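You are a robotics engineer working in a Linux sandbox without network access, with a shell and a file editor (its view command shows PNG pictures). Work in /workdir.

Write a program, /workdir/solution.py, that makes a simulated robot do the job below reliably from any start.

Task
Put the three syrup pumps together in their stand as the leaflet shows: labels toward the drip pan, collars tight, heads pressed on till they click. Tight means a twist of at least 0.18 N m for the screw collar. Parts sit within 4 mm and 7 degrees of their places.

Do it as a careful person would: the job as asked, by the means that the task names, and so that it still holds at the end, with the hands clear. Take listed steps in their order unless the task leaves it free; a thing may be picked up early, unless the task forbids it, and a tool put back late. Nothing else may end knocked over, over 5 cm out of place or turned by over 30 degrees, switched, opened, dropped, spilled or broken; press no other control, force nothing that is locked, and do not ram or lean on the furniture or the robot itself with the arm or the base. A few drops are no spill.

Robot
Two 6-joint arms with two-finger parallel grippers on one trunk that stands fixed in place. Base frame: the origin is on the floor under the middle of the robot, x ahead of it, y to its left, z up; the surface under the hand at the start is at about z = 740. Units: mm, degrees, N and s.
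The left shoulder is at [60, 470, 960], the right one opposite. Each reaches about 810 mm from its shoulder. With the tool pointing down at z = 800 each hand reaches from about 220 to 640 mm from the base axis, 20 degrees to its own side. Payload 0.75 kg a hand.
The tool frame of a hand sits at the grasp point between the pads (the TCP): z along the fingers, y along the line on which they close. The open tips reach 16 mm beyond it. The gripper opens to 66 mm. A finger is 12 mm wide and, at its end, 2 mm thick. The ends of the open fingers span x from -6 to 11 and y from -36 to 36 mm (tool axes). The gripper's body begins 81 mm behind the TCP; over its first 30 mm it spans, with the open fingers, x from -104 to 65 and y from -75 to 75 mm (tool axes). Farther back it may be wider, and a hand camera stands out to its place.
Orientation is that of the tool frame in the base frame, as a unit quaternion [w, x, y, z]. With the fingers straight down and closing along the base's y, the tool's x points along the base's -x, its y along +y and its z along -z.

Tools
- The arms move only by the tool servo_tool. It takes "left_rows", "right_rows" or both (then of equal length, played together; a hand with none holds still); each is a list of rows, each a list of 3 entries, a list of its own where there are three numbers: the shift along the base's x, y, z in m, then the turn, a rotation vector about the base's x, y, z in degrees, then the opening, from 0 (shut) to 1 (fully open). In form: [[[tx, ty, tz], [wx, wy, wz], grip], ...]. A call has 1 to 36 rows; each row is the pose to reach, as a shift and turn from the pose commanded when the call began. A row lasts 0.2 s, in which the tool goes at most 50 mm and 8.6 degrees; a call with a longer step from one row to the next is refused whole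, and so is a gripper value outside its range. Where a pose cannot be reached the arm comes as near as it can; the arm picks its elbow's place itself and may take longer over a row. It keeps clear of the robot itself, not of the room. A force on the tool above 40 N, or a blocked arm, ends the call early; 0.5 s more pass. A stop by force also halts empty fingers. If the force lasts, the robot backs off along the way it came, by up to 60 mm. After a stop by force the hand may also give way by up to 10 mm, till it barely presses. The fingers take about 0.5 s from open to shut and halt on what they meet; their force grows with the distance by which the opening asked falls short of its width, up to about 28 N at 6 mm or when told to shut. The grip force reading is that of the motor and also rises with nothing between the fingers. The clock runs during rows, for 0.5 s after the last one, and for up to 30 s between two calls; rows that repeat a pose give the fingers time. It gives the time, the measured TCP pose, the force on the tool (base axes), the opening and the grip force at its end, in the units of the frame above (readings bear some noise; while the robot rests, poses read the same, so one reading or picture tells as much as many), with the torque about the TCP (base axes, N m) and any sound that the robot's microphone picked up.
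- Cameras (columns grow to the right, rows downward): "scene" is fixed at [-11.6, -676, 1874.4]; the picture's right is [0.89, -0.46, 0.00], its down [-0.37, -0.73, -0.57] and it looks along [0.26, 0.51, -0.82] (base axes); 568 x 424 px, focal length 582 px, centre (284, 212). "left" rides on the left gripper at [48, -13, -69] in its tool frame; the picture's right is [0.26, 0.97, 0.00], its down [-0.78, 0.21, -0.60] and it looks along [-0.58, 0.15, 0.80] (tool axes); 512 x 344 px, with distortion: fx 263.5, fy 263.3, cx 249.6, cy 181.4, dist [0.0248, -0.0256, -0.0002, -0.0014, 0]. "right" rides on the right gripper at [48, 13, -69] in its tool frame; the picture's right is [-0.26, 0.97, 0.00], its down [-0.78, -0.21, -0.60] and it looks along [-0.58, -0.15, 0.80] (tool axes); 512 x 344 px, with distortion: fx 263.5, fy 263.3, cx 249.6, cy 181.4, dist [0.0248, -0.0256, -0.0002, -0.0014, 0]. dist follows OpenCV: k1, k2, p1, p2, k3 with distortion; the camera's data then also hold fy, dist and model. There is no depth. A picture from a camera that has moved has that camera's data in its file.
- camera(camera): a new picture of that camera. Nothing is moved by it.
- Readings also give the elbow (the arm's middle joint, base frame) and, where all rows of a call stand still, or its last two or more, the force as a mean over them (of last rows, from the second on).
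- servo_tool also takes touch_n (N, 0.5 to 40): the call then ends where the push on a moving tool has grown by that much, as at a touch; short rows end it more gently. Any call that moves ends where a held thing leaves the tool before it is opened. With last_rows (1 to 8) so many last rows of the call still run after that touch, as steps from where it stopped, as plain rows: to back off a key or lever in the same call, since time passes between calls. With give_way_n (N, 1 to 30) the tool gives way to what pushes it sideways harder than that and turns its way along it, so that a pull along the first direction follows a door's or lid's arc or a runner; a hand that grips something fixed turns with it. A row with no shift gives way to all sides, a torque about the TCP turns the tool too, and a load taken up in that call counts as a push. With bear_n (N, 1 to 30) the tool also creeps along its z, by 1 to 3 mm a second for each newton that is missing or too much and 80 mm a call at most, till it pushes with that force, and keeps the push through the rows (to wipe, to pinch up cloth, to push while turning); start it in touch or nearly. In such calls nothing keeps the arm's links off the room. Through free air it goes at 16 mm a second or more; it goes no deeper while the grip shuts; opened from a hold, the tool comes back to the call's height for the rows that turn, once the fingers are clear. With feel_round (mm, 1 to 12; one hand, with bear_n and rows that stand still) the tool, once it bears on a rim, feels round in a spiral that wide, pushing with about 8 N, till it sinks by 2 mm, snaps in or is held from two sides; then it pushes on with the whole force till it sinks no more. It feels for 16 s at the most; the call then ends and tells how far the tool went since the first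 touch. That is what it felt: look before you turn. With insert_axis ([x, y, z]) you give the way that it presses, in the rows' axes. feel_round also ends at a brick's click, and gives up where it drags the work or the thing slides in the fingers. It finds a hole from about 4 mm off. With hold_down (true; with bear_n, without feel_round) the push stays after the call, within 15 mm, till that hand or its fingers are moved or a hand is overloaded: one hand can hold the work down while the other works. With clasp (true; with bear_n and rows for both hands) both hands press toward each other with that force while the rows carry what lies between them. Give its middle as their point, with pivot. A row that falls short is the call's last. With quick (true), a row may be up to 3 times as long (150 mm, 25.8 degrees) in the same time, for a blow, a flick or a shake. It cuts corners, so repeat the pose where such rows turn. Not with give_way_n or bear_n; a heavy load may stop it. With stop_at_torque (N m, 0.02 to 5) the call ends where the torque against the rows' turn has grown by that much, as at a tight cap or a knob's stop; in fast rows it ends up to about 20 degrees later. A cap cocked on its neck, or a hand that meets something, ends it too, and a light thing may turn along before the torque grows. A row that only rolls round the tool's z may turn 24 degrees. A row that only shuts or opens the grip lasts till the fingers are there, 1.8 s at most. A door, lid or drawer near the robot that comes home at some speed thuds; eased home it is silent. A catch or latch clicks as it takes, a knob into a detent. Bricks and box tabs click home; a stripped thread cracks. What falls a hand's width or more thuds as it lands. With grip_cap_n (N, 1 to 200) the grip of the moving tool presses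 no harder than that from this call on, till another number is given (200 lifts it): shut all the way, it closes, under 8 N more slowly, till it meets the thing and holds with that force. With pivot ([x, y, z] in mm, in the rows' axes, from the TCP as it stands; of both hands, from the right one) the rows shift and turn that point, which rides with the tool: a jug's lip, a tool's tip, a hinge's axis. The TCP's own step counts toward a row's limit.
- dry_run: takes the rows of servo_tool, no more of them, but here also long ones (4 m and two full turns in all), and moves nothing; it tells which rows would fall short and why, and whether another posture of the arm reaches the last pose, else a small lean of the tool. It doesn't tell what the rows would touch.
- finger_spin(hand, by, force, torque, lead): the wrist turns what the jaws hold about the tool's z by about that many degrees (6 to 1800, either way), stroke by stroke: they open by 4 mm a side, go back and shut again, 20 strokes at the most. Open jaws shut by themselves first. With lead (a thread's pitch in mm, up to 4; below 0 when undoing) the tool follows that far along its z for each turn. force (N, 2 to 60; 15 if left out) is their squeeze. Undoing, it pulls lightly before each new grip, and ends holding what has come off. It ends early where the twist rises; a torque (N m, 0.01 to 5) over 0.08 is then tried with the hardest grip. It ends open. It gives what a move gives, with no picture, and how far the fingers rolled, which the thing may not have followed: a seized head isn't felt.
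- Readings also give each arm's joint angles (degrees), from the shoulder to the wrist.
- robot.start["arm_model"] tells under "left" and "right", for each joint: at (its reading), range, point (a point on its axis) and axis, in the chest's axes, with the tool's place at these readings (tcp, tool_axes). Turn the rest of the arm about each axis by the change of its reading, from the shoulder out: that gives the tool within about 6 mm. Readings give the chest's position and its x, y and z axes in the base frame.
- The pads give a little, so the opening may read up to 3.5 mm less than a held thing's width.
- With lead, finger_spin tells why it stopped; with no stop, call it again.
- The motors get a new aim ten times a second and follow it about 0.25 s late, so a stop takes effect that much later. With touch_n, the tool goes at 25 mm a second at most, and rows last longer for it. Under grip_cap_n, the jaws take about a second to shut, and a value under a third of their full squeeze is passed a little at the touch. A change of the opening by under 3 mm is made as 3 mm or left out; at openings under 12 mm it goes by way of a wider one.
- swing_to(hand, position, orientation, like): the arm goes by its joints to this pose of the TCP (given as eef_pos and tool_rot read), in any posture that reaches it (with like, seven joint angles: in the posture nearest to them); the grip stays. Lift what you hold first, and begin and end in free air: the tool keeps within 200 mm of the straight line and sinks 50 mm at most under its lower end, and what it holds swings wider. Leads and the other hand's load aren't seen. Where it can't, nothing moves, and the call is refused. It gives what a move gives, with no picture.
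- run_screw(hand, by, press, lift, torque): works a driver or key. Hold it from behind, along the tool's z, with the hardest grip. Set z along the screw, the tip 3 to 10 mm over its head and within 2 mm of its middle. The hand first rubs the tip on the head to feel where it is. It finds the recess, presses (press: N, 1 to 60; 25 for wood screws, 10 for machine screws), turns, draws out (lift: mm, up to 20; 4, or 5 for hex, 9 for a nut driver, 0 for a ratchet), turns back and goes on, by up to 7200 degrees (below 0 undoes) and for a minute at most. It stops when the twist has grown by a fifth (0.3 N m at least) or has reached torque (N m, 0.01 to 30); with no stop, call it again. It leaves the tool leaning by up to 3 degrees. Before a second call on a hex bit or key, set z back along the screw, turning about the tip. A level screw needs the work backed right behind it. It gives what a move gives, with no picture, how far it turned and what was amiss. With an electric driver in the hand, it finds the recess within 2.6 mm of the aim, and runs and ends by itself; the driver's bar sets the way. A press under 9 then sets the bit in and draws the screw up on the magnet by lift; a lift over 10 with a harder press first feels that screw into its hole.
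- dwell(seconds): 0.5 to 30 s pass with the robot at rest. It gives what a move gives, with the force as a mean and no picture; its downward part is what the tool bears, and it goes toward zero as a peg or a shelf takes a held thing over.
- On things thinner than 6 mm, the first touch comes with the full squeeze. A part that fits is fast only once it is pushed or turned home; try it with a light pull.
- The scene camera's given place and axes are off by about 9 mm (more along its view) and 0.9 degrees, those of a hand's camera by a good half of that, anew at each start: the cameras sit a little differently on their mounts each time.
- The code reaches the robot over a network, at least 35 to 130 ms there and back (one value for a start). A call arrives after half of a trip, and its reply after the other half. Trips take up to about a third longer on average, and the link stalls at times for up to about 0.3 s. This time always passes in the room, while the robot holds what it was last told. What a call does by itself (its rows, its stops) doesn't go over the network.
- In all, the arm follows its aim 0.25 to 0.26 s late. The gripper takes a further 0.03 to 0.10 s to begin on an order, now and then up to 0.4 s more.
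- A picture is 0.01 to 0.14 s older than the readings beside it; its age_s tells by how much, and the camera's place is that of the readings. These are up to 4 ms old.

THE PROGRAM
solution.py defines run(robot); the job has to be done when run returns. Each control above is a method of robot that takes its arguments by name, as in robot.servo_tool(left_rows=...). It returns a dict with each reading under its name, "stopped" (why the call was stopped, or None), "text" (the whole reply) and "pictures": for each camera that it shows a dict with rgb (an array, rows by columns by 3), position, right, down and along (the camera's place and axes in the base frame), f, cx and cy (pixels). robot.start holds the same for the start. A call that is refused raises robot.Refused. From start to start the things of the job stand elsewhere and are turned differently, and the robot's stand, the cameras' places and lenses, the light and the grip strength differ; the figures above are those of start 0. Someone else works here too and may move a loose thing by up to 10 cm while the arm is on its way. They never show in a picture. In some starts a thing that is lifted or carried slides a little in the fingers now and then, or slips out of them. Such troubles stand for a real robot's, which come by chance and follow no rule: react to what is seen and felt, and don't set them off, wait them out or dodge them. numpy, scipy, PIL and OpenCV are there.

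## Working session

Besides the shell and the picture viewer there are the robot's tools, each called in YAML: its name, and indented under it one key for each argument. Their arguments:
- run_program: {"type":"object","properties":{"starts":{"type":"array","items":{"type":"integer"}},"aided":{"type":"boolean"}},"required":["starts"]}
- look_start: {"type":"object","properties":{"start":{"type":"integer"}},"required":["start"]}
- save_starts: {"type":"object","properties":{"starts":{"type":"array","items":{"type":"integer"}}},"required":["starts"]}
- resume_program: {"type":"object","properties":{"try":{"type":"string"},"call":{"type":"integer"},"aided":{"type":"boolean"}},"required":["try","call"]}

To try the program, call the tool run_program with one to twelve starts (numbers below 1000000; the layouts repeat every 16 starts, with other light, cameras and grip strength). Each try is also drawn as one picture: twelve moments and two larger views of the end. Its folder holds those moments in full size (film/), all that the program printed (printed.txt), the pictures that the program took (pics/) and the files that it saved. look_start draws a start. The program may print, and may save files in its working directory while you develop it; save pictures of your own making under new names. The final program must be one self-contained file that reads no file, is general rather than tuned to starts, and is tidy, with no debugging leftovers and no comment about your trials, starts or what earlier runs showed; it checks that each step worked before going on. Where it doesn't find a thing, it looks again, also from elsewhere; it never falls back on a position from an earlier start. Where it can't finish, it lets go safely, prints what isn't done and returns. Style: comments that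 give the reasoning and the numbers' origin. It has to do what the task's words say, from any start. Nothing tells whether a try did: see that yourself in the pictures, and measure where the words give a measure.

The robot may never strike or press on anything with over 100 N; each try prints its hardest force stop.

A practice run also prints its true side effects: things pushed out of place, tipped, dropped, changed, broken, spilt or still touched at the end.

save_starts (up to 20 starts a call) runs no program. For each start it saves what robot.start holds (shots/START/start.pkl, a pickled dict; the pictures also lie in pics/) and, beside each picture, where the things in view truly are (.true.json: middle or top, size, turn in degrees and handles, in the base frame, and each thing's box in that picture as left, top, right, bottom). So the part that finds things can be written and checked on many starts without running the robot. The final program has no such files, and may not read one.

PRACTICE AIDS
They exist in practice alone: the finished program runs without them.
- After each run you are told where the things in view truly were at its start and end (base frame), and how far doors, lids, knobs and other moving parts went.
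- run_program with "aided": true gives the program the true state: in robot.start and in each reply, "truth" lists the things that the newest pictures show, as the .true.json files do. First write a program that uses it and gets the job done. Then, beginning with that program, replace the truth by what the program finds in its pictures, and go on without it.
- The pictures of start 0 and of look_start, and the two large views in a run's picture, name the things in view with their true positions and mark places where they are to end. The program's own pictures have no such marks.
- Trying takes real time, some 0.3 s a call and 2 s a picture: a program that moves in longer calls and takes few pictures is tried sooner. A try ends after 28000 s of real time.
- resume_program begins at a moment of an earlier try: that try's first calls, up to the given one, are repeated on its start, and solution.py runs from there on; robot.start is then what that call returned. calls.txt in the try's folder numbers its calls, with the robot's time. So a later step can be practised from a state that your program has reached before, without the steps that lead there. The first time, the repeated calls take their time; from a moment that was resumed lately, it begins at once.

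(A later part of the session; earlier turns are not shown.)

```bash
cd /workdir/dev; cat src/80_job.py src/90_dev.py; cat hook.py
```

```text
# --------------------------------------------------------------------------------------
# The job
# --------------------------------------------------------------------------------------
# The task asks for 0.18 N m; the rest is for the reading's noise. The pads slip from about 0.35 on.
TIGHT = .25
# A part counts as seated well inside the task's 4 mm and 7 degrees: sideways, up, tilt, turn.
SITTING = np.array([3., 2.3, 3.5, 4.])
# The pan's and the grate's offsets add up, so each gets only half of the 4 mm.
CENTRED = 2.


class Job(StandMover):
    slack = 1.      # a factor on the limits for a seated part

    def persist(self, step, needed, tries=8):
        """Repeat a step till it says that it is done; after a mishap, find out first where things are."""
        for _ in range(tries):
            try:
                self.regain(needed())
                if needed() and all(thing.lost and thing.searches > 1 for thing in needed()):
                    return False
                if step():
                    return True
            except Trouble as trouble:
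                print('trying again:', trouble)
                touched = [self.stand] * any(norm(arm.pose()[:3, 3] - self.stand.middle) < 220 for arm in self.arms)
                self.withdraw()
                for thing in needed() + touched:
                    thing.misses += 2 * (not thing.holder and (not thing.base or thing.base.kind == 'rack'))
        return False

    def withdraw(self):
        """Get the hands out of whatever they were doing."""
        for arm in self.arms:
            try:
                if arm.held and (arm.empty or 'left the tool' in str(arm.reply['stopped'])):
                    self.world.lose(arm.held)
                    arm.held = None
                if not arm.held:
                    arm.set_fingers(arm.width + 14)
                if not arm.parked:
                    arm.follow(np.linspace(arm.body.q, self.lifted(arm, arm.pose(), HOVER), 8)[1:])
                    arm.opening = arm.opening if arm.held else OPEN
            except Trouble as trouble:
                print('while withdrawing:', trouble)

    def regain(self, needed):
        """Look after the loose things that pictures have missed, and seek the lost ones that are needed."""
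        needed = needed + [thing.base for thing in needed] + [self.stand]
        for thing in self.world.things:
            loose = thing.kind != 'board' and not (thing.holder or thing.fast) and (not thing.base or thing in needed)
            moved = loose and not thing.lost and thing.misses >= 2 and not self.inspect(thing)
            if moved:
                print(f'the {thing.name} has been moved')
            # A search that was in vain is repeated only when no like thing is left.
            urgent = not thing.searches or all(other.lost for other in needed if other and other.kind == thing.kind)
            if moved or (thing.lost and thing in needed and urgent):
                self.seek(thing)
        if self.stand.lost:
            raise Trouble('the stand is nowhere to be seen')

    def place_stand(self):
        move, in_way = self.best_slide()
        if move.any() and not in_way:
            self.slide(self.stand, move)
            self.slides += 1
            return False
        in_way = in_way or self.hemmed_in()
        if in_way:
            self.clear_away(in_way[0], move)
        return not in_way

    def misfit(self, thing, base, seat):
        """How far a thing is from a seat: sideways, up, tilt and turn."""
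        there = inv(base.pose @ seat) @ thing.pose
        return np.array([norm(there[:2, 3]), abs(there[2, 3]), tilt_of(there), abs(yaw_of(there)) * (not thing.shape.round)])

    def tie(self, thing, base, seat):
        """From now on the thing's place is told from its base's."""
        thing.base = base
        if thing.shape.round:
            seat = frame(seat[:3, 3])
            thing.pose = thing.pose @ spin(2, -yaw_of(inv(base.pose) @ thing.pose))
        play = {'grate': (3, 3, .3, .3, .3, 2), 'head': (.4, .4, .5, .5, .5, 5)}.get(thing.kind, PLAY)
        self.world.pin(thing, base.pose @ seat, play)
        base.fast |= thing.kind == 'pump'

    def fit(self, name, base, seats, slack=1.):
        """Put a thing of this name on one of some seats on a base, unless one is there; tells whether that worked."""
        failures = []

        def candidates():
            things = self.world.all(name)
            return ([thing for thing in things if thing.holder or thing.base is base] or
                    [thing for thing in things if thing not in self.world.load_of(self.stand)])

        def step():
            things = [thing for thing in candidates() if not thing.lost]
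            if not things:
                raise Trouble(f'the {name} is nowhere to be seen')
            # After a failure with one of some like things, another gets its turn.
            thing = min(things, key=lambda t: norm(t.middle - base.middle) + 500 * failures.count(t))
            if thing.fast and name != 'head':
                return True
            if thing.kind == 'bottle' and not thing.holder:
                self.find_label(thing)
            if not thing.holder:
                seat = min(seats, key=lambda seat: self.misfit(thing, base, seat)[3])
                aside, up, tilt, turn = self.misfit(thing, base, seat) / (SITTING * max(slack, self.slack))
                inside = thing.fast or (aside < 1.7 and up < 1 and tilt < 1)
                centred = thing.fast or aside < (CENTRED / SITTING[0] if name in ('pan', 'grate') else 1)
                if inside and centred and turn < 1:
                    self.tie(thing, base, seat)
                    return True
                if inside and name in ('grate', 'head'):
                    return self.adjust(thing, base, seat)
            try:
                self.bring(thing, base, seats, failures.count(thing))
            except Trouble:
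                failures.append(thing)
                raise
            return False

        return self.persist(step, candidates, 14)

    def bring(self, thing, base, seats, failures):
        """One move toward a seat: all the way, or to a place from which the thing can be taken better."""
        goals, rise = [base.pose @ seat for seat in seats], FITTINGS[thing.kind][0] + 20
        if thing.holder:
            arm = next(arm for arm in self.arms if arm.held is thing)
            costs = [self.usable_as_held(arm, goal, rise) for goal in goals]
            # A fresh grip helps most, but a pump that is laid down is hard to take up again.
            worth_a_try = failures % 4 if thing.kind == 'pump' else not thing.bumped and failures % 2
            if not np.isfinite(costs).any() or thing.misses or not worth_a_try:
                return self.put_aside(arm)
            target = np.argmin(costs)
        else:
            cost, arm, grip, target = self.plan(thing, goals, rise)
            if not np.isfinite(cost):
                if failures % 3 == 1:
                    return self.unblock(thing, goals, rise)
                if failures % 3 == 2 and not thing.base:    # its pose may have been mistaken
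                    self.seek(thing)
                raise Trouble(f'the {thing.name} seems out of reach')
            self.pick_up(arm, thing, grip)
            if np.ndim(target):
                return self.put_down(arm, target)
        self.insert(arm, base, seats[target])
        if thing.kind == 'head':
            self.press(arm, base, seats[target])
        self.let_go(arm, base, seats[target])
        self.world.loosen(base, [.5, .5, 0, 0, 0, .5])
        if not (self.inspect(thing) or self.inspect(thing, 220) or thing.fast):
            self.seek(thing)

    def press(self, arm, pump, seat):
        """Push the head down ever harder till it is heard to click, which takes about 13 N."""
        head = arm.held
        q = arm.body.solve(raised(arm.pose(), -self.height(head, pump, seat)))
        try:
            for force in range(8, 33, 4):
                arm.follow([q] * 3, force=[force - 4, force - 2, force])
                if 'heard' in arm.reply['text']:
                    break
        except Trouble as trouble:
            print('while pressing:', trouble)
        head.fast, head.bumped = 'heard' in arm.reply['text'], True
        # One that stays at its seat's height may have clicked unheard, and must not be pulled at.
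        if not head.fast and abs(self.height(head, pump, seat)) > 2:
            raise Trouble('the head does not click')

    def adjust(self, thing, base, seat):
        """Shift the grate in the pan, or turn a head on its stem, without lifting it."""
        costs = self.costs(thing, thing.pose) + self.costs(thing, base.pose @ seat) + GRIPS[thing.kind].costs
        costs[:, GRIPS[thing.kind].costs >= FETCH] = np.inf
        if not np.isfinite(costs).any():
            raise Trouble(f'the {thing.name} is out of reach')
        side, grip = np.unravel_index(costs.argmin(), costs.shape)
        arm = self.arms[side]
        self.take(arm, thing, grip)
        try:
            there = self.world.where(thing)
            move = inv(there) @ base.pose @ seat
            there = there @ upright(*move[:2, 3] * (thing.kind == 'grate'), 0, yaw_of(move))
            for _ in range(2):
                arm.glide(self.tool_for(arm, there), 1., learn=False)
        finally:
            left = inv(base.pose @ seat) @ self.world.where(thing)
            self.let_go(arm, base, seat @ upright(*left[:2, 3] * (thing.kind == 'grate'), 0, yaw_of(left)))
        self.inspect(thing)
        return False

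    def screw_on(self, bottle):
        """Put a collar on a bottle and tighten it; one that does not take the thread is put on anew."""
        # The thread catches as soon as the collar lies on it, and lifting it then would lift the bottle.
        # So it is first tried as it lies, even if it looks a little off.
        for slack in (2, 1, 1):
            collar = self.on(bottle, 'collar')
            if collar and collar.fast:
                return True
            begun = collar and (inv(bottle.pose) @ collar.pose)[2, 3] < COLLAR_LOOSE - SITTING[1]
            if begun or self.fit('collar', bottle, [upright(0, 0, COLLAR_LOOSE, turn) for turn in AROUND[::2]], slack):
                if self.persist(lambda: self.tighten(self.on(bottle, 'collar'), bottle), list, 2):
                    return True
        return False

    def tighten(self, collar, bottle):
        """Turn the collar by the last joint alone, stroke by stroke; it takes about two turns."""
        # The pads reach down to the foot of the loose collar, so they still have it when it has sunk.
        hold = inv(collar.pose) @ bottle.pose @ frame(UP * (COLLAR_LOOSE + 15)) @ spin(1, 180)
        arm = min(self.arms, key=lambda arm: norm((arm.links.shoulder - collar.middle)[:2]))
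        hold = hold @ spin(2, -160 - arm.body.solve(collar.pose @ hold)[5])
        if not np.isfinite(strain(arm.body, collar.pose @ hold)):
            raise Trouble('the collar is out of reach')
        if not self.reach_for(arm, collar, hold, 50, .8):
            raise Trouble('the fingers do not get round the collar')
        friction, tight = np.mean([self.turn(arm, by) for by in (6, 3)]), False
        for _ in range(6):
            arm.set_fingers(0)
            tight = self.stroke(arm, friction)
            arm.set_fingers(50)
            if tight:
                break
            arm.roll(-160 - arm.aim[5], 16)
        arm.glide(raised(arm.pose(), HOVER), 8)
        arm.opening = OPEN
        self.world.put(collar, bottle.pose @ frame(UP * (COLLAR_TIGHT + 1)), [.7, .7, 3, 1, 1, .01], base=bottle)
        self.world.loosen(bottle, [.7, .7, 0, 0, 0, .8])
        self.world.loosen(self.stand, [1, 1, 0, 0, 0, 1])
        seen = self.inspect(collar) or self.inspect(collar, 220)
        # A cocked collar jams too, so it must also be seen to have come all the way down.
        if tight and seen and (inv(bottle.pose) @ collar.pose)[2, 3] < COLLAR_TIGHT + SITTING[1]:
            self.tie(collar, bottle, frame(UP * COLLAR_TIGHT))
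            collar.fast = self.on(bottle, 'pump').fast = True
        return collar.fast

    def turn(self, arm, by, **options):
        """Roll the wrist on, and give its torque after that."""
        if arm.opening == 0 and abs(arm.width - 35) > 3:
            raise Trouble('the fingers have not got the collar')
        arm.roll(by, 3, **options)
        return arm.twist()

    def stroke(self, arm, friction):
        """One stroke of the wrist: briskly while the collar runs free, then by degrees till it is tight."""
        while arm.aim[5] < 146:
            twist = self.turn(arm, min(105, 148 - arm.aim[5]), stop_at_torque=.12) - friction
            if twist > .07 or 'torque grew' in arm.reply['text']:
                twists = [0.]
                while len(twists) < 5 or twists[-1] > .07:
                    twists.append(self.turn(arm, 1.5) - friction)
                    # One reading is uncertain by 0.03 N m, so it takes a high one or two in a row.
                    if twists[-1] > TIGHT + .06 or np.mean(twists[-2:]) > TIGHT:
                        print('twist', np.round(friction, 2), np.round(twists, 2))
                        return True
                    if len(twists) == 15:   # the pads slip
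                        print('twist', np.round(friction, 2), np.round(twists, 2))
                        return np.mean(twists[-6:]) > .2
        return False

    def press_on(self, pump):
        """Click a head onto a pump, with its spout over the pan."""
        return self.fit('head', pump, [upright(0, 0, HEAD_ON - NECK + FLANGE, yaw_of(inv(pump.pose) @ self.stand.pose))])

    def on(self, base, kind):
        return next((thing for thing in self.world.all(kind) if thing.base is base), None)

    def steps(self):
        """The leaflet's steps once the stand is in place, each with its name."""
        world, stand = self.world, self.stand
        pockets = {world.all(name)[0]: frame((x, y, FLOOR)) for name, (x, y) in zip(SYRUPS, POCKETS)}
        # The farthest pocket first, so that the hand never has to lean over a finished one.
        bottles = sorted(pockets, key=lambda bottle: (stand.pose @ pockets[bottle])[1, 3])
        steps = [(f'{b.name} bottle', lambda b=b: self.fit(b.name, stand, [pockets[b]])) for b in bottles]
        steps += [('pan', lambda: self.fit('pan', stand, [upright(*PAN_PLACE, FLOOR, turn) for turn in (0, 180)])),
                  ('grate', lambda: self.fit('grate', world.all('pan')[0], [upright(0, 0, PAN_FLOOR, turn) for turn in (0, 180)]))]
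        hanging = [upright(0, 0, NECK - FLANGE, turn) for turn in AROUND[::2]]
        steps += [(f'{b.name} pump', lambda b=b: self.fit('pump', b, hanging)) for b in bottles[::-1]]
        steps += [(f'{b.name} collar', lambda b=b: self.screw_on(b)) for b in bottles[::-1]]
        steps += [(f'{b.name} head', lambda b=b: self.press_on(self.on(b, 'pump'))) for b in bottles[::-1]]
        return steps

    def assemble(self):
        """Do the job; gives what is left undone."""
        if not self.survey():
            return ['everything, since the stand is nowhere to be seen']
        self.persist(self.place_stand, list, 12)
        steps = self.steps()
        undone = self.work_through(steps)
        if undone:
            return undone
        # A second round only puts right what the last pictures clearly show to have been disturbed.
        self.persist(self.review, list, 2)
        self.slack = 1.3
        return self.work_through(steps)

    def work_through(self, steps):
        return [name for name, _ in itertools.dropwhile(lambda step: step[1](), steps)]

    def review(self):
        points, earlier = app(self.stand.pose, [(x, y, 70) for x, y in POCKETS + [PAN_PLACE]]), []
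        for _ in range(3):
            arm = self.face(points, 240, earlier, along=unit(self.stand.pose[:3, 1] - 2 * UP) / 2)
            if arm:
                self.look(arm, self.stand)
        return True

    def finish(self):
        """Leave nothing in the hands, and the hands clear of everything."""
        for arm in self.arms:
            for _ in range(3):
                try:
                    if arm.held:
                        self.put_aside(arm)
                    self.park(arm)
                    break
                except Trouble as trouble:
                    print('while finishing:', trouble)
                    self.withdraw()


def run(robot):
    job = Job(robot)
    try:
        undone = job.assemble()
    finally:
        job.finish()
    print('not done: ' + ', '.join(undone) if undone else 'done')
import pickle, time as _time, traceback, functools
np.set_printoptions(precision=2, suppress=True, linewidth=170)
KIND={'pump stand':'stand','drip pan':'pan','drip grate':'grate','screw collar':'collar','pump head':'head','pump':'pump','pump drainer':'rack','maple work board':'board'}
CAP=2500
class Recorder:
    def __init__(s,robot): s._r=robot; s.start=s.start0=robot.start; s.Refused=robot.Refused; s.n=0; s.truth=[robot.start.get('truth',[])]; s.calls=[]; s.t=0
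    def __getattr__(s,name):
        f=getattr(s._r,name)
        def call(**k):
            if s.t>CAP: raise TimeoutError('dev time cap')
            r=f(**k); s.n+=1; s.t=r.get('time_s',s.t)
            if name=='camera': s.truth.append(r.get('truth',[]))
            else:
                s.calls.append((s.n,name,{a:b for a,b in k.items() if 'rows' not in a},{a:b for a,b in r.items() if a not in('pictures','truth')}))
                h=[l for l in r['text'].split('\n') if 'heard' in l]
                if h or (r.get('stopped') and 'torque grew' not in r['stopped']): say('  !!',h,r.get('stopped'))
            return r
        return call
LOG=[]; SENT=[]; REC=[None]; TRACE=[]; DEPTH=[0]; _print=print
def say(*a): TRACE.append('%4d '%REC[0].n+' '*DEPTH[0]+' '.join(str(x) for x in a))
def print(*a): say('>>',*a); _print(REC[0].n,*a)
def snapshot(w):
    return dict(P=w.P.astype(np.float32),wood=dict(w.wood),bodies={h:dict(errors=b.errors.copy(),q=b.q.copy(),seen_at=b.seen_at.copy(),nominal=b.nominal.copy()) for h,b in w.bodies.items()},
        things=[dict(name=t.name,pose=t.pose.copy(),holder=t.holder,lost=t.lost,misses=t.misses,firm=t.firm,fast=t.fast,faces=t.faces.copy(),base=w.things.index(t.base) if t.base else None) for t in w.things])
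def load_world(w,s):
    for x,t in zip(w.things,s['things']):
        vars(x).update({k:(v.copy() if hasattr(v,'copy') else v) for k,v in t.items()}); x.base=None if t['base'] is None else w.things[t['base']]
    w.P=s['P'].astype(float); w.P=(w.P+w.P.T)/2+1e-8*np.eye(len(w.P)); w.wood=s['wood']
    for h,b in s['bodies'].items(): vars(w.bodies[h]).update({k:v.copy() for k,v in b.items()})
_snap=Observer.snap
def snap(s,arm):
    v=_snap(s,arm); v.i=len(LOG)
    LOG.append(dict(n=s.robot.n,world=snapshot(s.world),side=v.side,q=v.q,width=v.width,K=v.K,png=cv2.imencode('.png',v.rgb)[1],truth=s.robot.truth[-1])); return v
Observer.snap=snap
_see=World.see
def see(w,view,things=None):
    live=len(w.wood) and view.i==len(LOG)-1
    if live: LOG[view.i]['world']=snapshot(w)
    f=_see(w,view,things)
    if live: say('  see',view.i,view.side[0],' '.join('%s%d%s:%.2f%s'%(t.name[:4],w.things.index(t),'*'*bool(t.holder),x.grade,'' if x.good else '?') for t,x in f.items() if t.kind!='board' and (x.scale.mean()>1.3 or t.holder or (not x.good and t.misses))))
    return f
World.see=see
_send=Arm.send
def send(s,aims,**k):
    try: _send(s,aims,**k)
    finally: SENT.append((s.robot.n,s.side,aims[-1].copy(),s.body.q.copy(),s.width,s.reply[s.side+'_force'],s.reply[s.side+'_moment'],s.reply['stopped']))
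Arm.send=send
def show(x):
    if isinstance(x,Thing): return '%s%d'%(x.name,(x.slot.start-42)//6)
    if isinstance(x,Arm): return x.side
    if isinstance(x,np.ndarray) and x.shape==(4,4): return '<%d %d %d y%d t%d>'%(*x[:3,3],yaw_of(x),tilt_of(x))
    if isinstance(x,(list,tuple)): return '['+' '.join(show(y) for y in x[:4])+']' if len(x)<=4 else '[%d]'%len(x)
    if isinstance(x,(float,np.floating)): return '%.2f'%x
    if callable(x): return ''
    return str(x)
def traced(cls,name,brief=False):
    f=getattr(cls,name)
    def g(s,*a,**k):
        if not brief: say(name,*[show(x) for x in a])
        DEPTH[0]+=1
        try: r=f(s,*a,**k)
        finally: DEPTH[0]-=1
        if brief: say(name,*[show(x) for x in a[:1]],'->',show(r))
        elif r is not None: say(' ->',show(r))
        return r
    setattr(cls,name,g)
for n in 'inspect recognise seek discover find_label take let_go put_down put_aside insert slide clear_away unblock tighten press adjust corner review withdraw fit reach_for'.split(): traced(Job,n)
for n in 'plan best_slide height hemmed_in'.split(): traced(Job,n,True)
_tie=Job.tie
def tie(s,thing,base,seat): say('tie',show(thing),s.misfit(thing,base,seat),thing.faces if thing.kind=='bottle' else ''); _tie(s,thing,base,seat)
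Job.tie=tie
_bring=Job.bring
def bring(s,thing,base,seats,n):
    m=min((s.misfit(thing,base,x) for x in seats),key=lambda m:m[3])
    if m[0]<30 and not thing.holder: say('misfit',show(thing),m)
    return _bring(s,thing,base,seats,n)
Job.bring=bring
_steps=Job.steps
def steps(s):
    def lenient(name,f):
        def g():
            if name in FAILED: return True
            say('STEP',name,'t=%d'%REC[0].t)
            try: ok=f()
            except (AttributeError,TypeError,ValueError,IndexError): ok=False; print(traceback.format_exc()[-600:])
            if not ok: print('FAILED',name); FAILED.append(name); s.finish()
            return True
        return g
    return [(n,lenient(n,f)) for n,f in _steps(s)]
Job.steps=steps; FAILED=[]
_measure=World.measure; _jg=joint_grade; JG=[]
def joint_grade(f): JG.append(_jg(f)); return JG[-1]
def measure(w,thing,views):
    JG.clear(); p=thing.pose; r=_measure(w,thing,views); say('measure',show(thing),np.array(JG),r,np.round(gap(thing.pose,p),1),'firm'*bool(thing.firm)); return r
World.measure=measure
_find=Search.find
def find(s,thing,heights):
    r=_find(s,thing,heights); say('find',thing.name,*['%.2f%s'%(g,show(p)) for g,p in r[:5]]); return r
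Search.find=find
_persist=Job.persist
def persist(s,*a):
    checkpoint(s); return _persist(s,*a)
Job.persist=persist
CP={}
def checkpoint(H):
    w=H.world; s=snapshot(w); s['P']=w.P.copy()
    s['arms']=[{k:(w.things.index(v) if isinstance(v,Thing) else v.copy() if hasattr(v,'copy') else v) for k,v in vars(a).items() if k not in('robot','body','links','reply')} for a in H.arms]
    CP[H.robot.n]=s; say('checkpoint')
def resume(robot,run,n):
    log=pickle.load(open('/workdir/runs/%s/log.pkl'%run,'rb')); s=log['cp'][n]
    robot.start=robot.start0=log['start']; robot.n=n; H=Job(robot); load_world(H.world,s)
    for arm,a in zip(H.arms,s['arms']): vars(arm).update(a); arm.held=None if a['held'] is None else H.world.things[a['held']]
    return H
_run=run
def dev_run(robot,job):
    rec=REC[0]=Recorder(robot)
    try: job(rec)
    except TimeoutError: print('time cap')
    except Exception: print(traceback.format_exc()[-700:])
    finally:
        pickle.dump(dict(views=LOG,sent=SENT,calls=rec.calls,start=dict(rec.start0),cp=CP),open('log.pkl','wb'))
        open('trace.txt','w').write('\n'.join(TRACE)+'\n'); _print('calls',rec.n,'pics',len(LOG),'cpu',round(_time.process_time()),'t',rec.t)
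def run(robot): dev_run(robot,_run)

DROPS={(346.1, 68.7, 997.3):['mustard','collar'],(320.2, 269.7, 1084.8):['pump','head']}
_go=Mover.go
def go(s,arm,goal,floor):
    global CAP
    key=[k for k in DROPS if norm(np.subtract(k,s.robot.start['left_eef_pos']))<1.]
    if key: CAP=2800
    if key and arm.held and arm.held.name in DROPS[key[0]] and norm(gap(goal,arm.pose())[:2])>120:
        DROPS[key[0]].remove(arm.held.name); say('HOOK drop',show(arm.held))
        _go(s,arm,nudge(arm.pose(),gap(goal,arm.pose())*[.4,.4,.9,.4,.4,.4]),floor)
        arm.set_fingers(arm.width+12); arm.set_fingers(0)
        raise Trouble('hook: the held thing left the tool')
    _go(s,arm,goal,floor)
Mover.go=go
```

```bash
cd /workdir/dev; cat src/40_world.py
```

```text
# --------------------------------------------------------------------------------------
# What the program believes: the arms' reading errors and the pose of each thing
# --------------------------------------------------------------------------------------
SYRUPS = ('honey', 'mustard', 'molasses')       # the leaflet's order, from the pan's side left to right
PLAY = np.array([.5, .5, .3, .2, .2, .7])       # how closely a part lies where its base holds it, in mm and degrees
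LOST = [30, 30, 15, 10, 10, 20]                 # so much doubt that the pictures alone decide


class Thing:
    def __init__(self, name, slot):
        self.name, self.kind = name, 'bottle' if name in SYRUPS else name
        self.shape, self.slot = SHAPES[self.kind], slot
        self.lost = True            # its place is not known
        self.misses = 0             # pictures in a row that should have shown it and did not
        self.faces = np.zeros(4)    # of a bottle: the evidence for the label on each face
        self.pose = np.eye(4)       # in the base frame, or in the tool frame while it is held
        self.holder = None          # the side of the hand that holds it
        self.base = None            # the thing that it sits in or on
        self.firm = False           # known to stand level, or to be seated on its base
        self.fast = False           # screwed tight, clicked on or built upon, and never to be lifted again
        self.shunned = 0.           # an extra cost for grips like those that failed where it now lies
        self.bumped = False         # it has struck something while held
        self.searches = 0           # how often it has been sought in vain

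    @property
    def middle(self):
        return app(self.pose, self.shape.middle)

    @property
    def squared(self):
        """The pose to grip it by: a pan that leans a little is taken as if level, and the pads right it."""
        if self.kind == 'pan' and tilt_of(self.pose) < 12:
            return upright(*self.pose[:3, 3], yaw_of(self.pose))
        return self.pose

    @property
    def leeway(self):
        """How it may have moved unnoticed; between the pads it slides along them, and swings only after a bump."""
        if self.holder:
            return np.array([3, .3, 4, 1, 9 if self.bumped else 1, 5])
        turn = min(np.degrees(4 / self.shape.reach), 6)
        if self.firm:
            return 2 * PLAY if self.base else np.array([4, 4, .4, .2, .2, turn])
        return np.array([3, 3, 3, 4, 4, turn])

    def whereabouts(self):
        """Poses near which it may lie, the likeliest first, each with how far off it may be."""
        if tilt_of(self.pose) < 8 and not self.firm:
            yield upright(*self.pose[:3, 3], yaw_of(self.pose)), self.leeway * [1, 1, .2, .05, .05, 1]
        yield self.pose, self.leeway
        yield self.pose, 2.5 * self.leeway
        if self.kind == 'head' and not self.base:       # from afar it looks much the same whichever side is up
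            for roll in (180, 90, -90):
                yield self.pose @ frame(11 * UP) @ spin(1, roll) @ frame(-11 * UP), np.array([5, 5, 8, 15, 15, 15])


class Body:
    """One arm's geometry with the errors of its readings.

    The errors are an offset for each joint, a shift of the whole arm, the camera's shift and
    turn on its mount, and a small part of the joint offsets that wanders with the posture.
    """
    OFFSETS, SHIFT, MOUNT, WANDER = slice(0, 6), slice(6, 9), slice(9, 15), slice(15, 21)
    # The hand lies "mostly 2 to 6 degrees" off, most of it at the wrist; the camera is
    # off by some mm, more along its view, and by half a degree.
    DOUBT = np.array([1, 1.2, 1.5, 2.5, 2.5, 2.5, 5, 5, 6, 3.5, 3.5, 9, .5, .5, .5] + [.06] * 6)

    def __init__(self, start, side, slot):
        self.side, self.slot = side, slot
        self.links = Linkage(start, side)
        self.errors = np.zeros(21)
        self.q = self.seen_at = self.links.read(start, side)
        self.nominal = inv(self.links.forward(self.q)[0]) @ camera_pose(start['pictures'][side])

    @property
    def offsets(self):
        return self.errors[self.OFFSETS] + self.errors[self.WANDER]

    @property
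    def mount(self):
        d = self.errors[self.MOUNT]
        return self.nominal @ frame(d[:3], rot(d[3:]))

    def tool(self, q=None):
        """Where the tool truly is at these readings."""
        return shifted(self.links.forward((self.q if q is None else q) + self.offsets)[0], self.errors[self.SHIFT])

    def solve(self, T):
        """The readings at which the tool truly has this pose."""
        return self.links.inverse(shifted(T, -self.errors[self.SHIFT])) - self.offsets


class World:
    """A Kalman filter over both arms' errors and all things' poses, fed by the edges in pictures."""

    def __init__(self, start):
        self.bodies = {side: Body(start, side, slice(21 * i, 21 * i + 21)) for i, side in enumerate(('left', 'right'))}
        names = ('stand', 'board', 'rack', 'pan', 'grate') + SYRUPS + ('pump', 'collar', 'head') * 3
        self.things = [Thing(name, slice(42 + 6 * i, 48 + 6 * i)) for i, name in enumerate(names)]
        self.P = np.diag(np.r_[Body.DOUBT, Body.DOUBT, LOST * len(names)] ** 2)
        self.wood = {}      # the board's colour in each camera
        for pump, x in zip(self.all('pump'), (-50, 0, 50)):
            self.put(pump, frame((x, 0, 8)), [1, 1, .5, .5, .5, .01], base=self.all('rack')[0])
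            pump.lost = pump.firm = True

    def put(self, thing, pose, doubt, holder=None, base=None, hand=None):
        """Start a thing afresh at a pose, to within these standard deviations from the hand or else its base."""
        thing.pose, thing.holder, thing.base = pose, holder, base
        thing.lost, thing.firm, thing.bumped, thing.misses, thing.shunned = False, False, False, 0, 0.
        G = np.eye(len(self.P))
        G[thing.slot] = self.hand_motion(hand, hand.q, pose[:3, 3]) if hand else 0
        if base:
            G[thing.slot, base.slot] = carry(pose[:3, 3] - base.pose[:3, 3])
        self.P = G @ self.P @ G.T
        self.P[thing.slot, thing.slot] += np.diag(np.square(doubt))

    def move(self, thing, pose):
        """The thing has turned up at another pose, and what sits on it has gone along."""
        change = pose @ inv(thing.pose)
        for other in self.load_of(thing):
            other.pose, other.lost, other.misses = change @ other.pose, False, 0

    def lose(self, thing):
        thing.pose, thing.holder, thing.base, thing.firm = self.where(thing), None, None, False
        thing.faces[:] = 0
        self.loosen(thing, LOST)
        for other in self.load_of(thing):
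            other.lost = True

    def all(self, kind):
        return [thing for thing in self.things if kind in (thing.kind, thing.name)]

    def known(self):
        return [thing for thing in self.things if not thing.lost]

    def in_place(self):
        return [thing for thing in self.known() if not thing.holder]

    def where(self, thing):
        return self.bodies[thing.holder].tool() @ thing.pose if thing.holder else thing.pose

    def load_of(self, thing):
        """The thing and all that sits on it."""
        return [thing] + [t for other in self.things if other.base is thing for t in self.load_of(other)]

    def loosen(self, thing, doubt):
        """The thing may have moved by so much, and what sits on it along with it."""
        G, pivot = np.zeros((len(self.P), 6)), PAD if thing.holder else thing.pose[:3, 3]
        for other in self.load_of(thing):
            G[other.slot] = carry(other.pose[:3, 3] - pivot) * doubt
        self.P += G @ G.T

    def hand_motion(self, body, q, at):
        """How the errors shift and turn the hand at a point."""
        H = np.zeros((6, len(self.P)))
        own = H[:, body.slot]
        own[:, body.OFFSETS] = own[:, body.WANDER] = body.links.jacobian(q + body.offsets, at - body.errors[body.SHIFT])
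        own[:3, body.SHIFT] = np.eye(3)
        return H

    def mount_motion(self, body, camera, at):
        H = np.zeros((6, len(self.P)))
        H[:, body.slot][:, body.MOUNT] = carry(at - camera[:3, 3]) @ np.kron(np.eye(2), camera[:3, :3])
        return H

    def camera(self, view):
        body = self.bodies[view.side]
        return body.tool(view.q) @ body.mount

    def fit(self, view, shape, pose, doubt=np.zeros(6), thing=None, believed=True, screens=()):
        """Fit a shape at a pose with some doubt; if the pose is `believed`, with the filter's doubt on top."""
        body, camera, at = self.bodies[view.side], self.camera(view), pose[:3, 3]
        H = -self.hand_motion(body, view.q, at) - self.mount_motion(body, camera, at)
        if thing and thing.holder:
            holder = self.bodies[thing.holder]
            H += self.hand_motion(holder, holder.q, at)
            H[:, thing.slot] = np.kron(np.eye(2), holder.tool()[:3, :3])
        elif thing:
            H[:, thing.slot] = np.eye(6)
        cover = believed * H @ self.P @ H.T + np.diag(np.square(doubt) + 1e-4)
        fit = Fit(view, camera, shape, pose, cover, self.in_front(camera, shape, pose, thing) + list(screens))
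        fit.H = H
        return fit

    def in_front(self, camera, shape, pose, but=None):
        """The things that may hide some of a shape from a camera."""
        def cone(shape, pose):
            sight = app(pose, shape.middle) - camera[:3, 3]
            return unit(sight), np.arcsin(min(shape.reach / norm(sight), 1))
        axis, half = cone(shape, pose)
        others = [(t.shape, self.where(t)) for t in self.known() if t is not but]
        return [other for other, (a, h) in zip(others, (cone(*o) for o in others))
                if np.arccos(np.clip(a @ axis, -1, 1)) < half + h]

    def update(self, H, weight, pull):
        PH = self.P @ H.T
        gain = PH @ np.linalg.inv(np.eye(len(H)) + weight @ H @ PH)
        change = gain @ pull
        self.P -= gain @ weight @ PH.T
        self.P = (self.P + self.P.T) / 2
        for body in self.bodies.values():
            body.errors += change[body.slot]
        for thing in self.things:
            thing.pose = nudge(thing.pose, change[thing.slot])

    def pin(self, thing, pose, doubt):
        """Take it as known that the thing has this pose, on its base if any, to within these standard deviations."""
        H, thing.firm = np.eye(len(self.P))[thing.slot], True
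        if thing.base:
            H[:, thing.base.slot] = -carry(thing.pose[:3, 3] - thing.base.pose[:3, 3])
        weight = np.diag(1 / np.square(doubt))
        self.update(H, weight, weight @ gap(pose, thing.pose))

    def ground(self, point):
        """The height of the board or the table under a point, and how far away the board's edge is."""
        beyond = (np.abs(app(inv(self.things[1].pose), point)) - SHAPES['board'].high)[:2].max()
        return BOARD if beyond < 4 else TABLE, abs(beyond)

    def level(self, thing):
        """What stands about upright on the ground is exactly level and at the ground's height."""
        foot, reach = thing.pose[:3, 3], thing.shape.reach
        height, margin = self.ground(foot)
        # Astride the board's edge a thing leans by at least twice this limit.
        limit = 8 if margin > (10 if height == BOARD else reach) else min(8, 200 / reach)
        propped = any(other.shape.distance(app(inv(other.pose), foot)) < 6 for other in self.in_place()
                      if other.kind != 'board' and other not in self.load_of(thing))
        if thing.base or propped or tilt_of(thing.pose) > limit or abs(foot[2] - height) > 14:
            return
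        if abs(foot[2] - height) > 3.5 + 2.5 * np.sqrt(self.P[thing.slot, thing.slot][2, 2]):
            self.loosen(thing, [4, 4, 8, 4, 4, 1])      # too far off to be blamed on the arm
        self.pin(thing, upright(*foot[:2], height, yaw_of(thing.pose)), [1e3, 1e3, .2, .1, .1, 1e3])

    def adopt(self, thing, fits):
        """Take in several fits of a thing at once."""
        fits = [fit for fit in fits if fit.good]
        if fits:
            self.update(np.vstack([fit.H for fit in fits]), block_diag(*[fit.weight for fit in fits]),
                        np.concatenate([fit.pull for fit in fits]))
        self.level(thing)
        for fit in fits * (thing.kind == 'bottle'):
            self.see_label(fit.view, thing)

    def measure(self, thing, views):
        """Whether one pose of a thing suits several views; in a single one, any parallel edge may pass for its own."""
        def fits_at(part, pose):
            fits = [self.fit(view, part.shape, pose, .7 * PLAY, part, believed=False) for view in views]
            return [fit for fit in fits if fit.count]

        tries = []
        for pose, leeway in thing.whereabouts():
            fits = fits_at(thing, pose)
            for width in (1, .4, .12) if leeway[0] > 4 else (1, .3):
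                if fits:
                    pose = nudge(pose, search(fits, np.diag((width * leeway) ** 2)))
                    fits = fits_at(thing, pose)
            tries.append((joint_grade(fits) * (len(fits) > 1) - .03 * min(len(tries), 2), pose, fits, leeway))
            if max(found[0] for found in tries) > .93 - .02 * len(tries):
                break
        grade, pose, fits, leeway = max(tries, key=lambda found: found[0])
        # Bottles hide and shade much of their stand, so they vouch for it.
        vouching = [fit for bottle in self.all('bottle') if bottle.base is thing
                    for fit in fits_at(bottle, pose @ inv(thing.pose) @ bottle.pose)]
        if max(grade, (grade + joint_grade(vouching)) / 2) < (.67 if thing.kind == 'pump' and thing.base else .74):
            return False        # the lower bar is for a pump, of which little shows above its base
        self.move(thing, pose)
        self.loosen(thing, np.minimum(leeway, thing.leeway))
        self.adopt(thing, fits)
        if thing.base and leeway[3] < 1:
            thing.firm = True
        return True

    def see_fingers(self, view):
        """The fingers' outline tells how the camera sits on the hand."""
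        body = self.bodies[view.side]
        view.mask()
        H = -self.mount_motion(body, body.mount, np.zeros(3))
        fit = Fit(view, body.mount, finger_edges(view.width), np.eye(4), H @ self.P @ H.T + 1e-4 * np.eye(6))
        view.field = None
        if fit.share > .7:
            self.update(H, fit.weight, fit.pull)

    def see(self, view, things=None):
        """Correct everything by one picture; gives the fit of each thing that it should show."""
        body = self.bodies[view.side]
        # The wandering part is forgotten over some 25 degrees of travel, and a little at each picture.
        keep = min(.97, np.exp(-norm(view.q - body.seen_at) / 25))
        body.seen_at = view.q
        wander = np.arange(len(self.P))[body.slot][body.WANDER]
        body.errors[body.WANDER] *= keep
        self.P[wander] *= keep
        self.P[:, wander] *= keep
        self.P[wander, wander] += (1 - keep ** 2) * body.DOUBT[body.WANDER] ** 2
        view.mask(body.mount)
        fits = {}
        # Large things first: they steady the camera's pose for the small ones.
        for thing in sorted(self.known() if things is None else things, key=lambda t: (t.kind == 'board', -t.shape.reach)):
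            fit = self.fit(view, thing.shape, self.where(thing), thing=thing)
            # So little of a held pan shows, and that so close up, that it would only mislead.
            if not fit.count or (thing.holder and thing.kind == 'pan'):
                continue
            clear = (fit.seen > .5 or thing.holder) and fit.scale.mean() > .7
            if clear and fit.grade < .92 and thing.kind != 'board':
                before = self.P.copy()
                self.loosen(thing, thing.leeway)
                wider = self.fit(view, thing.shape, self.where(thing), thing=thing)
                better = wider.grade > max(fit.grade + .1, .85 if thing.holder else .9)
                fit, self.P = (wider, self.P) if better else (fit, before)
            fits[thing] = fit
            if fit.good and (fit.grade > .8 or not thing.holder):
                self.update(fit.H, fit.weight, fit.pull)
                thing.misses = 0
                if thing.kind == 'bottle':
                    self.see_label(view, thing)
            elif clear:
                thing.misses += 1
        return fits

    def see_label(self, view, bottle):
        """No syrup has any blue in it, so the white label stands out from the face below it in blue."""
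        camera, pose = self.camera(view), self.where(bottle)
        others = self.in_front(camera, bottle.shape, pose, bottle)
        for face in range(4):
            T = pose @ spin(2, 90 * face)
            points = app(T, lattice([-25], [29, 33, 41, 44, 53, 56], np.linspace(-16, 16, 6))[:, [2, 0, 1]])
            sight = camera[:3, 3] - points.mean(0)
            facing = -unit(sight) @ T[:3, 1]
            shown = view.unhidden(camera, points, others)
            if facing > .25 and norm(sight) < 420 and shown[:12].mean() > .45 and shown[12:].mean() > .45:
                blue = view.colours(camera, points)[:, 2] / self.wood[view.side][2]
                step = np.median(blue[12:][shown[12:]]) - np.median(blue[:12][shown[:12]])
                # A label makes 0.4 to 1 of the board's blue, a bare face about none.
                bottle.faces[face] += np.clip((step - .28) * 9, -2.5, 4) * min(2 * facing, 1) * shown.mean()
```

```bash
cd /workdir/dev; cat src/50_arm.py src/60_plan.py src/70_move.py
```

```text
# --------------------------------------------------------------------------------------
# Moving a soft arm to within a fraction of a millimetre
# --------------------------------------------------------------------------------------
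OPEN = 66.


class Arm:
    """Aims each joint past its target by what sag and friction will take away again."""
    STIFFNESS = np.radians([200, 285, 227, 60, 60, 20])     # N m per degree

    def __init__(self, robot, body):
        self.robot, self.body, self.side, self.links = robot, body, body.side, body.links
        self.opening = OPEN
        self.held, self.grasp = None, 0.    # the thing in the fingers, and their opening as they took it
        self.parked = False
        self.take(robot.start)
        self.resume()

    def resume(self):
        """At the start and after a stop, the arm hangs at rest under its command."""
        self.aim = self.body.q + self.sag(self.body.q)      # the commanded pose, as joint angles
        self.way = np.zeros(6)                              # how each joint last moved
        self.bias = self.free_bias = np.zeros(6)            # the lag that no model explains: now, and in free air

    def take(self, reply):
        self.body.q = self.links.read(reply, self.side)
        self.width = reply[self.side + '_gripper_width']
        self.reply = reply

    @property
    def empty(self):
        """Whether the fingers have closed further than what they took would let them."""
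        return self.width < self.grasp - min(4, .6 * self.grasp)

    def stretch(self, q):
        a, b = self.links.lengths[:2] * np.sin(np.radians([q[1] + self.links.crook, q[1] + q[2]]))
        return (a + b - 450) / 100

    def sag(self, q):
        return np.array([0, -.58, .1, 0, 0, 0]) * self.stretch(q) - [0, .8, .4, 0, 0, 0]

    def friction(self, q):
        """Half of each joint's dead band, taken a little small so that a reversal never overshoots."""
        return .85 * np.array([.27, .77 + .16 * self.stretch(q), .3, .15, .08, .3])

    def follow(self, path, force=0., **options):
        """Run through joint angles, one to a row, and end pushing down with a force."""
        aims, last = [self.aim], self.body.q
        for i, q in enumerate(path):
            moving = np.abs(q - last) > .06
            self.way, last = np.where(moving, np.sign(q - last), self.way), np.where(moving, q, last)
            push = np.degrees(self.links.jacobian(q)[2]) * -1e-3 * np.ravel(force)[min(i, np.size(force) - 1)]
            aim = q + self.bias + self.sag(q) + self.friction(q) * self.way + push / self.STIFFNESS
            aims += self.rows(aims[-1], aim)
        # The robot solves for its joints anew only when 0.4 degrees or 1 mm are missing;
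        # a last row that rolls by more than that makes it take up the whole aim.
        aims.insert(-1, aims[-1] - [0, 0, 0, 0, 0, .85 * (self.way[5] or 1)])
        aims = np.array(aims)
        while len(aims) > 1:
            # A call has 36 rows at most, and its turns are told from where it began, so they stay well under 180.
            turns = [norm(self.step(aims[0], aim)[3:]) for aim in aims[1:37]]
            count = int(np.cumprod(np.less(turns, 120)).sum())
            self.send(aims[1:count + 1], **options)
            aims = aims[count:]

    def step(self, a, b):
        return gap(self.links.forward(b)[0], self.links.forward(a)[0])

    def rows(self, a, b):
        """The way between two aims in steps within a row's limits of 50 mm and 8.6 degrees."""
        step = self.step(a, b)
        if norm(step[:3]) < 44 and norm(step[3:]) < 7 and norm(b - a) < 30:
            return [b]
        return self.rows(a, (a + b) / 2) + self.rows((a + b) / 2, b)

    def send(self, aims, **options):
        steps = [self.step(self.aim, aim) for aim in aims]
        rows = [[(d[:3] / 1000).tolist(), d[3:].tolist(), self.opening / OPEN] for d in steps]
        try:
            self.take(self.robot.servo_tool(**{self.side + '_rows': rows}, **options))
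        except self.robot.Refused as refusal:
            raise Trouble(str(refusal))
        self.aim = aims[-1]
        stopped = self.reply['stopped']
        if stopped and 'torque grew' not in stopped:
            self.resume()
            raise Trouble(stopped)

    def set_fingers(self, opening, **options):
        self.opening = min(opening, OPEN)
        self.send([self.aim], **options)

    def relax(self):
        """Aim at the middle of each joint's dead band: the hand then stays put and presses on nothing."""
        self.way = np.zeros(6)
        self.follow([self.body.q])

    def roll(self, by, step, **options):
        """Turn the last joint alone, so many degrees to a row."""
        start, rows = self.aim, int(np.ceil(abs(by) / step))
        for aims in np.array_split(np.linspace(start, start + [0, 0, 0, 0, 0, by], rows + 1)[1:],
                                   int(max(rows / 36.1, abs(by) / 160)) + 1):
            self.send(aims, **options)
            if self.reply['stopped']:
                self.aim = np.r_[start[:5], self.body.q[5]]
                break

    def twist(self):
        """The torque of the last joint in N m, as the mean of some readings."""
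        moments = [self.reply[self.side + '_moment']]
        moments += [self.robot.dwell(seconds=.5)[self.side + '_moment'] for _ in range(2)]
        return -np.mean(moments, 0) @ self.pose()[:3, 2]

    def pose(self):
        return self.body.tool()

    def glide(self, goal, pace=6., learn=True, **options):
        """A straight move at `pace` mm a row, slowing at the end so that the joints do not swing on."""
        start = self.pose()
        d = gap(goal, start)
        rows = int(max(norm(d[:3]) / pace, norm(d[3:]) / 3)) + 1
        shares = np.sin(np.linspace(0, np.pi / 2, rows + rows // 2 + 1)[1:])
        path = self.body.solve(np.array([nudge(start, d * share) for share in shares]))
        self.follow(path, **options)
        if learn:
            self.learn(path[-1])

    def learn(self, wanted, free=False):
        """Aim off by the last miss. Near things it may be a touch, so there the push is kept to some 10 N."""
        # Each move ends 0.1 to 0.2 degrees astray by chance, so a small miss is only half believed.
        miss = wanted - self.body.q
        bias = self.bias + np.clip(miss, -2, 2) * np.where(np.abs(miss) > .35, .85, .5)
        self.free_bias = bias if free else self.free_bias
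        self.bias = np.clip(bias, self.free_bias - .9, self.free_bias + .9)

    def settle(self, goal, within=1., points=np.zeros((1, 3)), tries=6):
        """Come down to a pose until some points that ride with the hand are within so many mm sideways.

        Each joint takes a short run-up the way it will go on, so its friction has no slack left.
        """
        q = self.body.solve(goal)
        back = self.body.solve(raised(goal, 6)) - q
        back = np.sign(back + 1e-3) * np.maximum(np.abs(back), .35)
        bias, blocked = self.bias, 0
        for _ in range(tries):
            self.follow([q + back * share for share in (1, 1, .5, .15, 0)])
            self.learn(q)
            miss = app(goal, points) - app(self.pose(), points)
            if norm(miss[:, :2]).max() < within and np.abs(miss[:, 2]).max() < 2 and norm(gap(goal, self.pose())[3:]) < 1:
                return
            blocked += miss[:, 2].mean() < -2.5
            if blocked == 3:
                self.bias = bias
                return


# --------------------------------------------------------------------------------------
# Planning: what the arms reach, what the hands would touch, where to grip
# --------------------------------------------------------------------------------------
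HIGH = 940.     # with the tool this high, the fingers pass over a finished bottle (892) by 30 mm


def as_balls(points):
    return np.pad(points, ((0, 0), (0, 1)))


def hand_balls(width):
    """The hand as balls (x, y, z, radius) in the tool frame."""
    corners = finger_sections(width)
    fingers = [a + (b - a) * share for finger in corners for a, b in zip(finger, finger[1:]) for share in (0, .5)]
    fingers = np.vstack([np.vstack([c, (c[:2] + c[2:]) / 2]) for c in fingers])
    rail = lattice([-12, 12], np.linspace(-63, 63, 8), [-94], [15])
    cameras = np.vstack([lattice([54], [-13, 13], [-78], [14]), lattice([-88, -66], [-9, 9], [-118], [20])])
    wrist = [[0, 0, -125, 38], [0, 0, -165, 42], [0, 0, -200, 45]]
    return np.vstack([as_balls(fingers), rail, cameras, wrist])


FOREARM = lattice([0], [0], [-40, -80, -120, -160], [30])       # balls back from the wrist


def room(poses, balls, obstacles, far=40., table=True):
    """For each pose of the balls, the least distance to the obstacles or the table, up to `far`."""
    points = np.einsum('nij,bj->nbi', poses[:, :3, :3], balls[:, :3]) + poses[:, None, :3, 3]
    radii = np.broadcast_to(balls[:, 3], points.shape[:2])
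    least = np.minimum(points[..., 2] - radii - (TABLE if table else 0), far)
    for shape, pose in obstacles:
        local = (points - pose[:3, 3]) @ pose[:3, :3]
        near = np.maximum(shape.low - local, local - shape.high).max(-1) - radii < far
        if near.any():
            least[near] = np.minimum(least[near], shape.distance(local[near]) - radii[near])
    return least.min(1)


def strain(body, poses):
    """How awkward the arm is at each pose: about 0 at ease, infinite out of range.

    A nearly straight elbow or wrist turns the joints' friction into large errors of the hand.
    """
    q = body.solve(poses)
    bend = np.minimum(q[..., 2], q[..., 2] + body.offsets[2]) - body.links.crook
    spare = np.minimum(q - body.links.range[:, 0], body.links.range[:, 1] - q).min(-1)
    inside = (spare > 2.5) & (bend > 17) & (q[..., 2] < 160) & (q[..., 4] > 15) & (np.abs(q[..., 3]) < 100)
    cost = (np.maximum(55 - bend, 0) / 25) ** 2 + (np.maximum(40 - q[..., 4], 0) / 20) ** 2 + (q[..., 3] / 70) ** 2
    return np.where(inside, cost + (q[..., 5] / 200) ** 2 + (np.maximum(9 - spare, 0) / 4) ** 2, np.inf)


def effort(body, poses):
    """The strain, and the lean of the tool: an upright hand sees and places best."""
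    return strain(body, poses) + ((180 - tilt_of(poses)) / 35) ** 2


class Grips:
    """Ways to hold a thing: the tool's pose in its frame, the width gripped, the opening beforehand."""

    def __init__(self, *spots):
        rows = [(frame(place) @ spin(1, sum(roll)) @ spin(2, yaw) @ spin(1, 180 - lean) @ frame(-PAD), width, cost)
                for place, yaws, leans, width, cost, *roll in spots for yaw in yaws for lean in leans]
        self.holds, self.widths, self.costs = (np.array(column) for column in zip(*rows))
        self.costs = self.costs.astype(float)
        self.openings = np.minimum(self.widths + 16, OPEN)

    def keep_off(self, points, radius):
        """Rule out the grips for fitting whose fingers would come within a millimetre of a rod through some points."""
        for i in np.flatnonzero(self.costs < FETCH):
            x, y, z = app(inv(self.holds[i]), points).T
            height, aside = TIP - z, np.abs(y) - self.widths[i] / 2
            x0, x1, y0, y1 = (np.interp(height, SECTIONS[:, 0], column) for column in SECTIONS.T[1:])
            spare = np.max([x0 - x, x - x1, y0 - aside, aside - y1, -height], 0).min() - radius
            self.costs[i] += 1.5 / spare ** 2 if spare > 1 else np.inf

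    def likeness(self, grip):
        """1 for the grips that put the fingers where this one does, falling to 0 some 25 degrees or 4 mm away."""
        apart = inv(self.holds[grip] @ frame(PAD)) @ self.holds @ frame(PAD)
        turned = np.degrees(np.arccos(np.minimum(np.abs(apart[:, 1, 1]), 1))) + tilt_of(apart)
        return np.exp(-(turned / 25) ** 2 - (norm(apart[:, :3, 3]) / 4) ** 2)


FETCH = 5       # the cost of a grip that serves to fetch a part, but not to fit it
AROUND = np.arange(0, 360, 15)
ALONG, ACROSS = (0, 180), (90, 270)     # the fingers close along the part's y, or across it
LEANS = (0, 10, 20, 28, 36, 44, -12)
ANY_LEAN = LEANS + (50, -28, -46, -54, -62, -76, -90, 62, 76, 90, 105, 120, 134, 180, -160, -136, -118)
# Each spot: where the pads go, the hand's turns and leans, the width there, a cost, and maybe a roll of the hand.
GRIPS = {
    'stand': Grips(*[((x, 30, 25), ACROSS, LEANS, 26, .3) for x in (-39, 39)],
                   *[((x, 1.2, 25), ALONG, LEANS, 6, abs(x) / 39) for x in (-78, 0, 78)], ((0, 58.8, 25), ALONG, LEANS, 6, 1.5)),
    'rack': Grips(*[((x, 0, 82), ALONG, LEANS, 44, abs(x) / 60) for x in (-60, -25, 25, 60)]),
    # By the neck, or, to stand it up again, by the body near its centre of weight.
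    'bottle': Grips(((0, 0, 81), AROUND, ANY_LEAN, 26, 0), ((0, 0, 50), ALONG + ACROSS, ANY_LEAN, 50, 2)),
    # Round the whole pan the rear finger would meet the bottles, so it is pinched by a wall.
    'pan': Grips(*[((x, y, 14), ALONG, LEANS, 2, abs(x) / 40) for x in (-35, 0, 35) for y in (-23, 23)]),
    'grate': Grips(((0, 0, 22), ALONG, LEANS, 11, 0), ((0, 0, 22), ACROSS, LEANS, 28, .5)),
    'pump': Grips(((0, 0, 89), AROUND, ANY_LEAN, 13.4, 0)),
    # The highest grips are for a part beside the board, whose edge would stop the fingertips.
    'collar': Grips(((0, 0, 11), AROUND, ANY_LEAN, 36, 0), ((0, 0, 7.5), AROUND[::2], ANY_LEAN, 36, 1),
                    ((0, 0, 18), AROUND[::2], ANY_LEAN, 36, 3)),
    # By the cap, across the spout; a head that lies is taken with one finger beside the spout, or by the spout.
    'head': Grips(((0, 0, 13), [a + b for a in ACROSS for b in range(-36, 37, 12)], ANY_LEAN, 24, 0),
                  ((0, 0, 18.5), [a + b for a in ACROSS for b in (-24, 0, 24)], ANY_LEAN, 24, 3),
                  ((0, 0, 5.5), ALONG, (-136, -118, -105, -90, -76, -62, 76, 90, 105, 120, 134), 24, FETCH),
                  ((0, 0, 5.5), (12, 168), (-118, -90, -76, -62, 105, 120), 24, FETCH),
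                  ((0, 0, 5.5), (192, 348), (-118, -105, 62, 76, 90, 120), 24, FETCH),
                  *[((0, -35, 17), ACROSS, ANY_LEAN, 5.4, FETCH, roll) for roll in range(-36, 37, 12)]),
}
GRIPS['head'].keep_off(lattice([0], np.linspace(-48, -14, 12), [17]), 2.7)     # a finger on the spout would turn it
# A head that is let go with this lean rights itself; it would fall over from about 43 degrees on.
RIGHTING = [resting('head', (1, lean)) for lean in (-27, 27)]


def come_to_rest(pose):
    """The pose that a thing takes after it is let go on the board."""
    return upright(*pose[:2, 3], BOARD, yaw_of(pose)) if 10 < tilt_of(pose) < 30 else pose


# --------------------------------------------------------------------------------------
# Getting about
# --------------------------------------------------------------------------------------
class Mover:
    def __init__(self, robot):
        self.robot = robot
        self.world = World(robot.start)
        self.arms = [Arm(robot, body) for body in self.world.bodies.values()]
        self.stand, self.board = self.world.things[:2]

    def obstacles(self, but=()):
        fixed = [(BEAM, np.eye(4)), (WALL, frame((0, self.board.pose[1, 3], 0)))]
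        fixed += [(EASEL, self.board.pose @ EASEL_PLACE)] * (not self.board.lost)
        return [(thing.shape, thing.pose) for thing in self.world.in_place() if thing not in but] + fixed

    def balls(self, arm):
        """The hand and what it holds."""
        balls = hand_balls(max(arm.width, arm.opening))
        if arm.held:
            balls = np.vstack([balls, as_balls(app(arm.held.pose, arm.held.shape.skin))])
        return balls

    def lifted(self, arm, pose, by):
        """Joint angles for a pose raised by so much, drawn in toward the shoulder if that is too far."""
        pose = raised(pose, by)
        wrist = app(pose, -UP * arm.links.lengths[2]) - arm.links.shoulder
        level = np.sqrt(max(.98 * arm.links.lengths[:2].sum() ** 2 - wrist[2] ** 2, 1))
        return arm.body.solve(shifted(pose, np.r_[wrist[:2] * min(level / norm(wrist[:2]) - 1, 0), 0]))

    def travel(self, arm, goal, floor=0.):
        for other in self.arms:
            if other is not arm:
                self.park(other)
        arm.parked = False
        self.go(arm, goal, floor)

    def park(self, arm):
        """Out to its own side, high above everything."""
        if not arm.parked:
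            self.go(arm, upright(330, arm.links.shoulder[1], 1030) @ spin(1, 180), HIGH)
            arm.parked = True

    def go(self, arm, goal, floor):
        """Up, across and down again, no higher than it takes to pass everything by 20 mm."""
        start, balls, obstacles = arm.pose(), self.balls(arm), self.obstacles()
        heights = np.array([start[2, 3], goal[2, 3]])
        enough = 20
        if norm(gap(goal, start) / [40, 40, 100, 20, 20, 20]) < 1:
            enough = min(20, room(np.array([start, goal]), balls, obstacles).min() - 1)
        for level in np.arange(max(heights.min(), floor), 1200, 15):
            rises = np.maximum(level - heights, 0)
            across = np.linspace(self.lifted(arm, start, rises[0]), self.lifted(arm, goal, rises[1]), 25)
            if room(np.array([arm.body.tool(q) for q in across]), balls, obstacles).min() >= enough:
                break
        way = np.array([arm.body.q] + [self.lifted(arm, start, h) for h in np.linspace(0, rises[0], 6)[1:]] +
                       list(across) + [self.lifted(arm, goal, h) for h in np.linspace(rises[1], 0, 6)[1:]])
        poses = np.array([arm.links.forward(q)[0] for q in way])
        steps = np.array([gap(a, b) for a, b in zip(poses[1:], poses)])
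        # On average 22 mm or 4.5 degrees to a row, starting and ending softly.
        clock = np.r_[0, np.cumsum(np.maximum(norm(steps[:, :3]) / 22, norm(steps[:, 3:]) / 4.5) + 1e-6)]
        ticks = clock[-1] * (1 - np.cos(np.linspace(0, np.pi, int(clock[-1]) + 4)[1:])) / 2
        arm.follow(np.array([np.interp(ticks, clock, joint) for joint in way.T]).T)
        arm.learn(way[-1], free=True)
```

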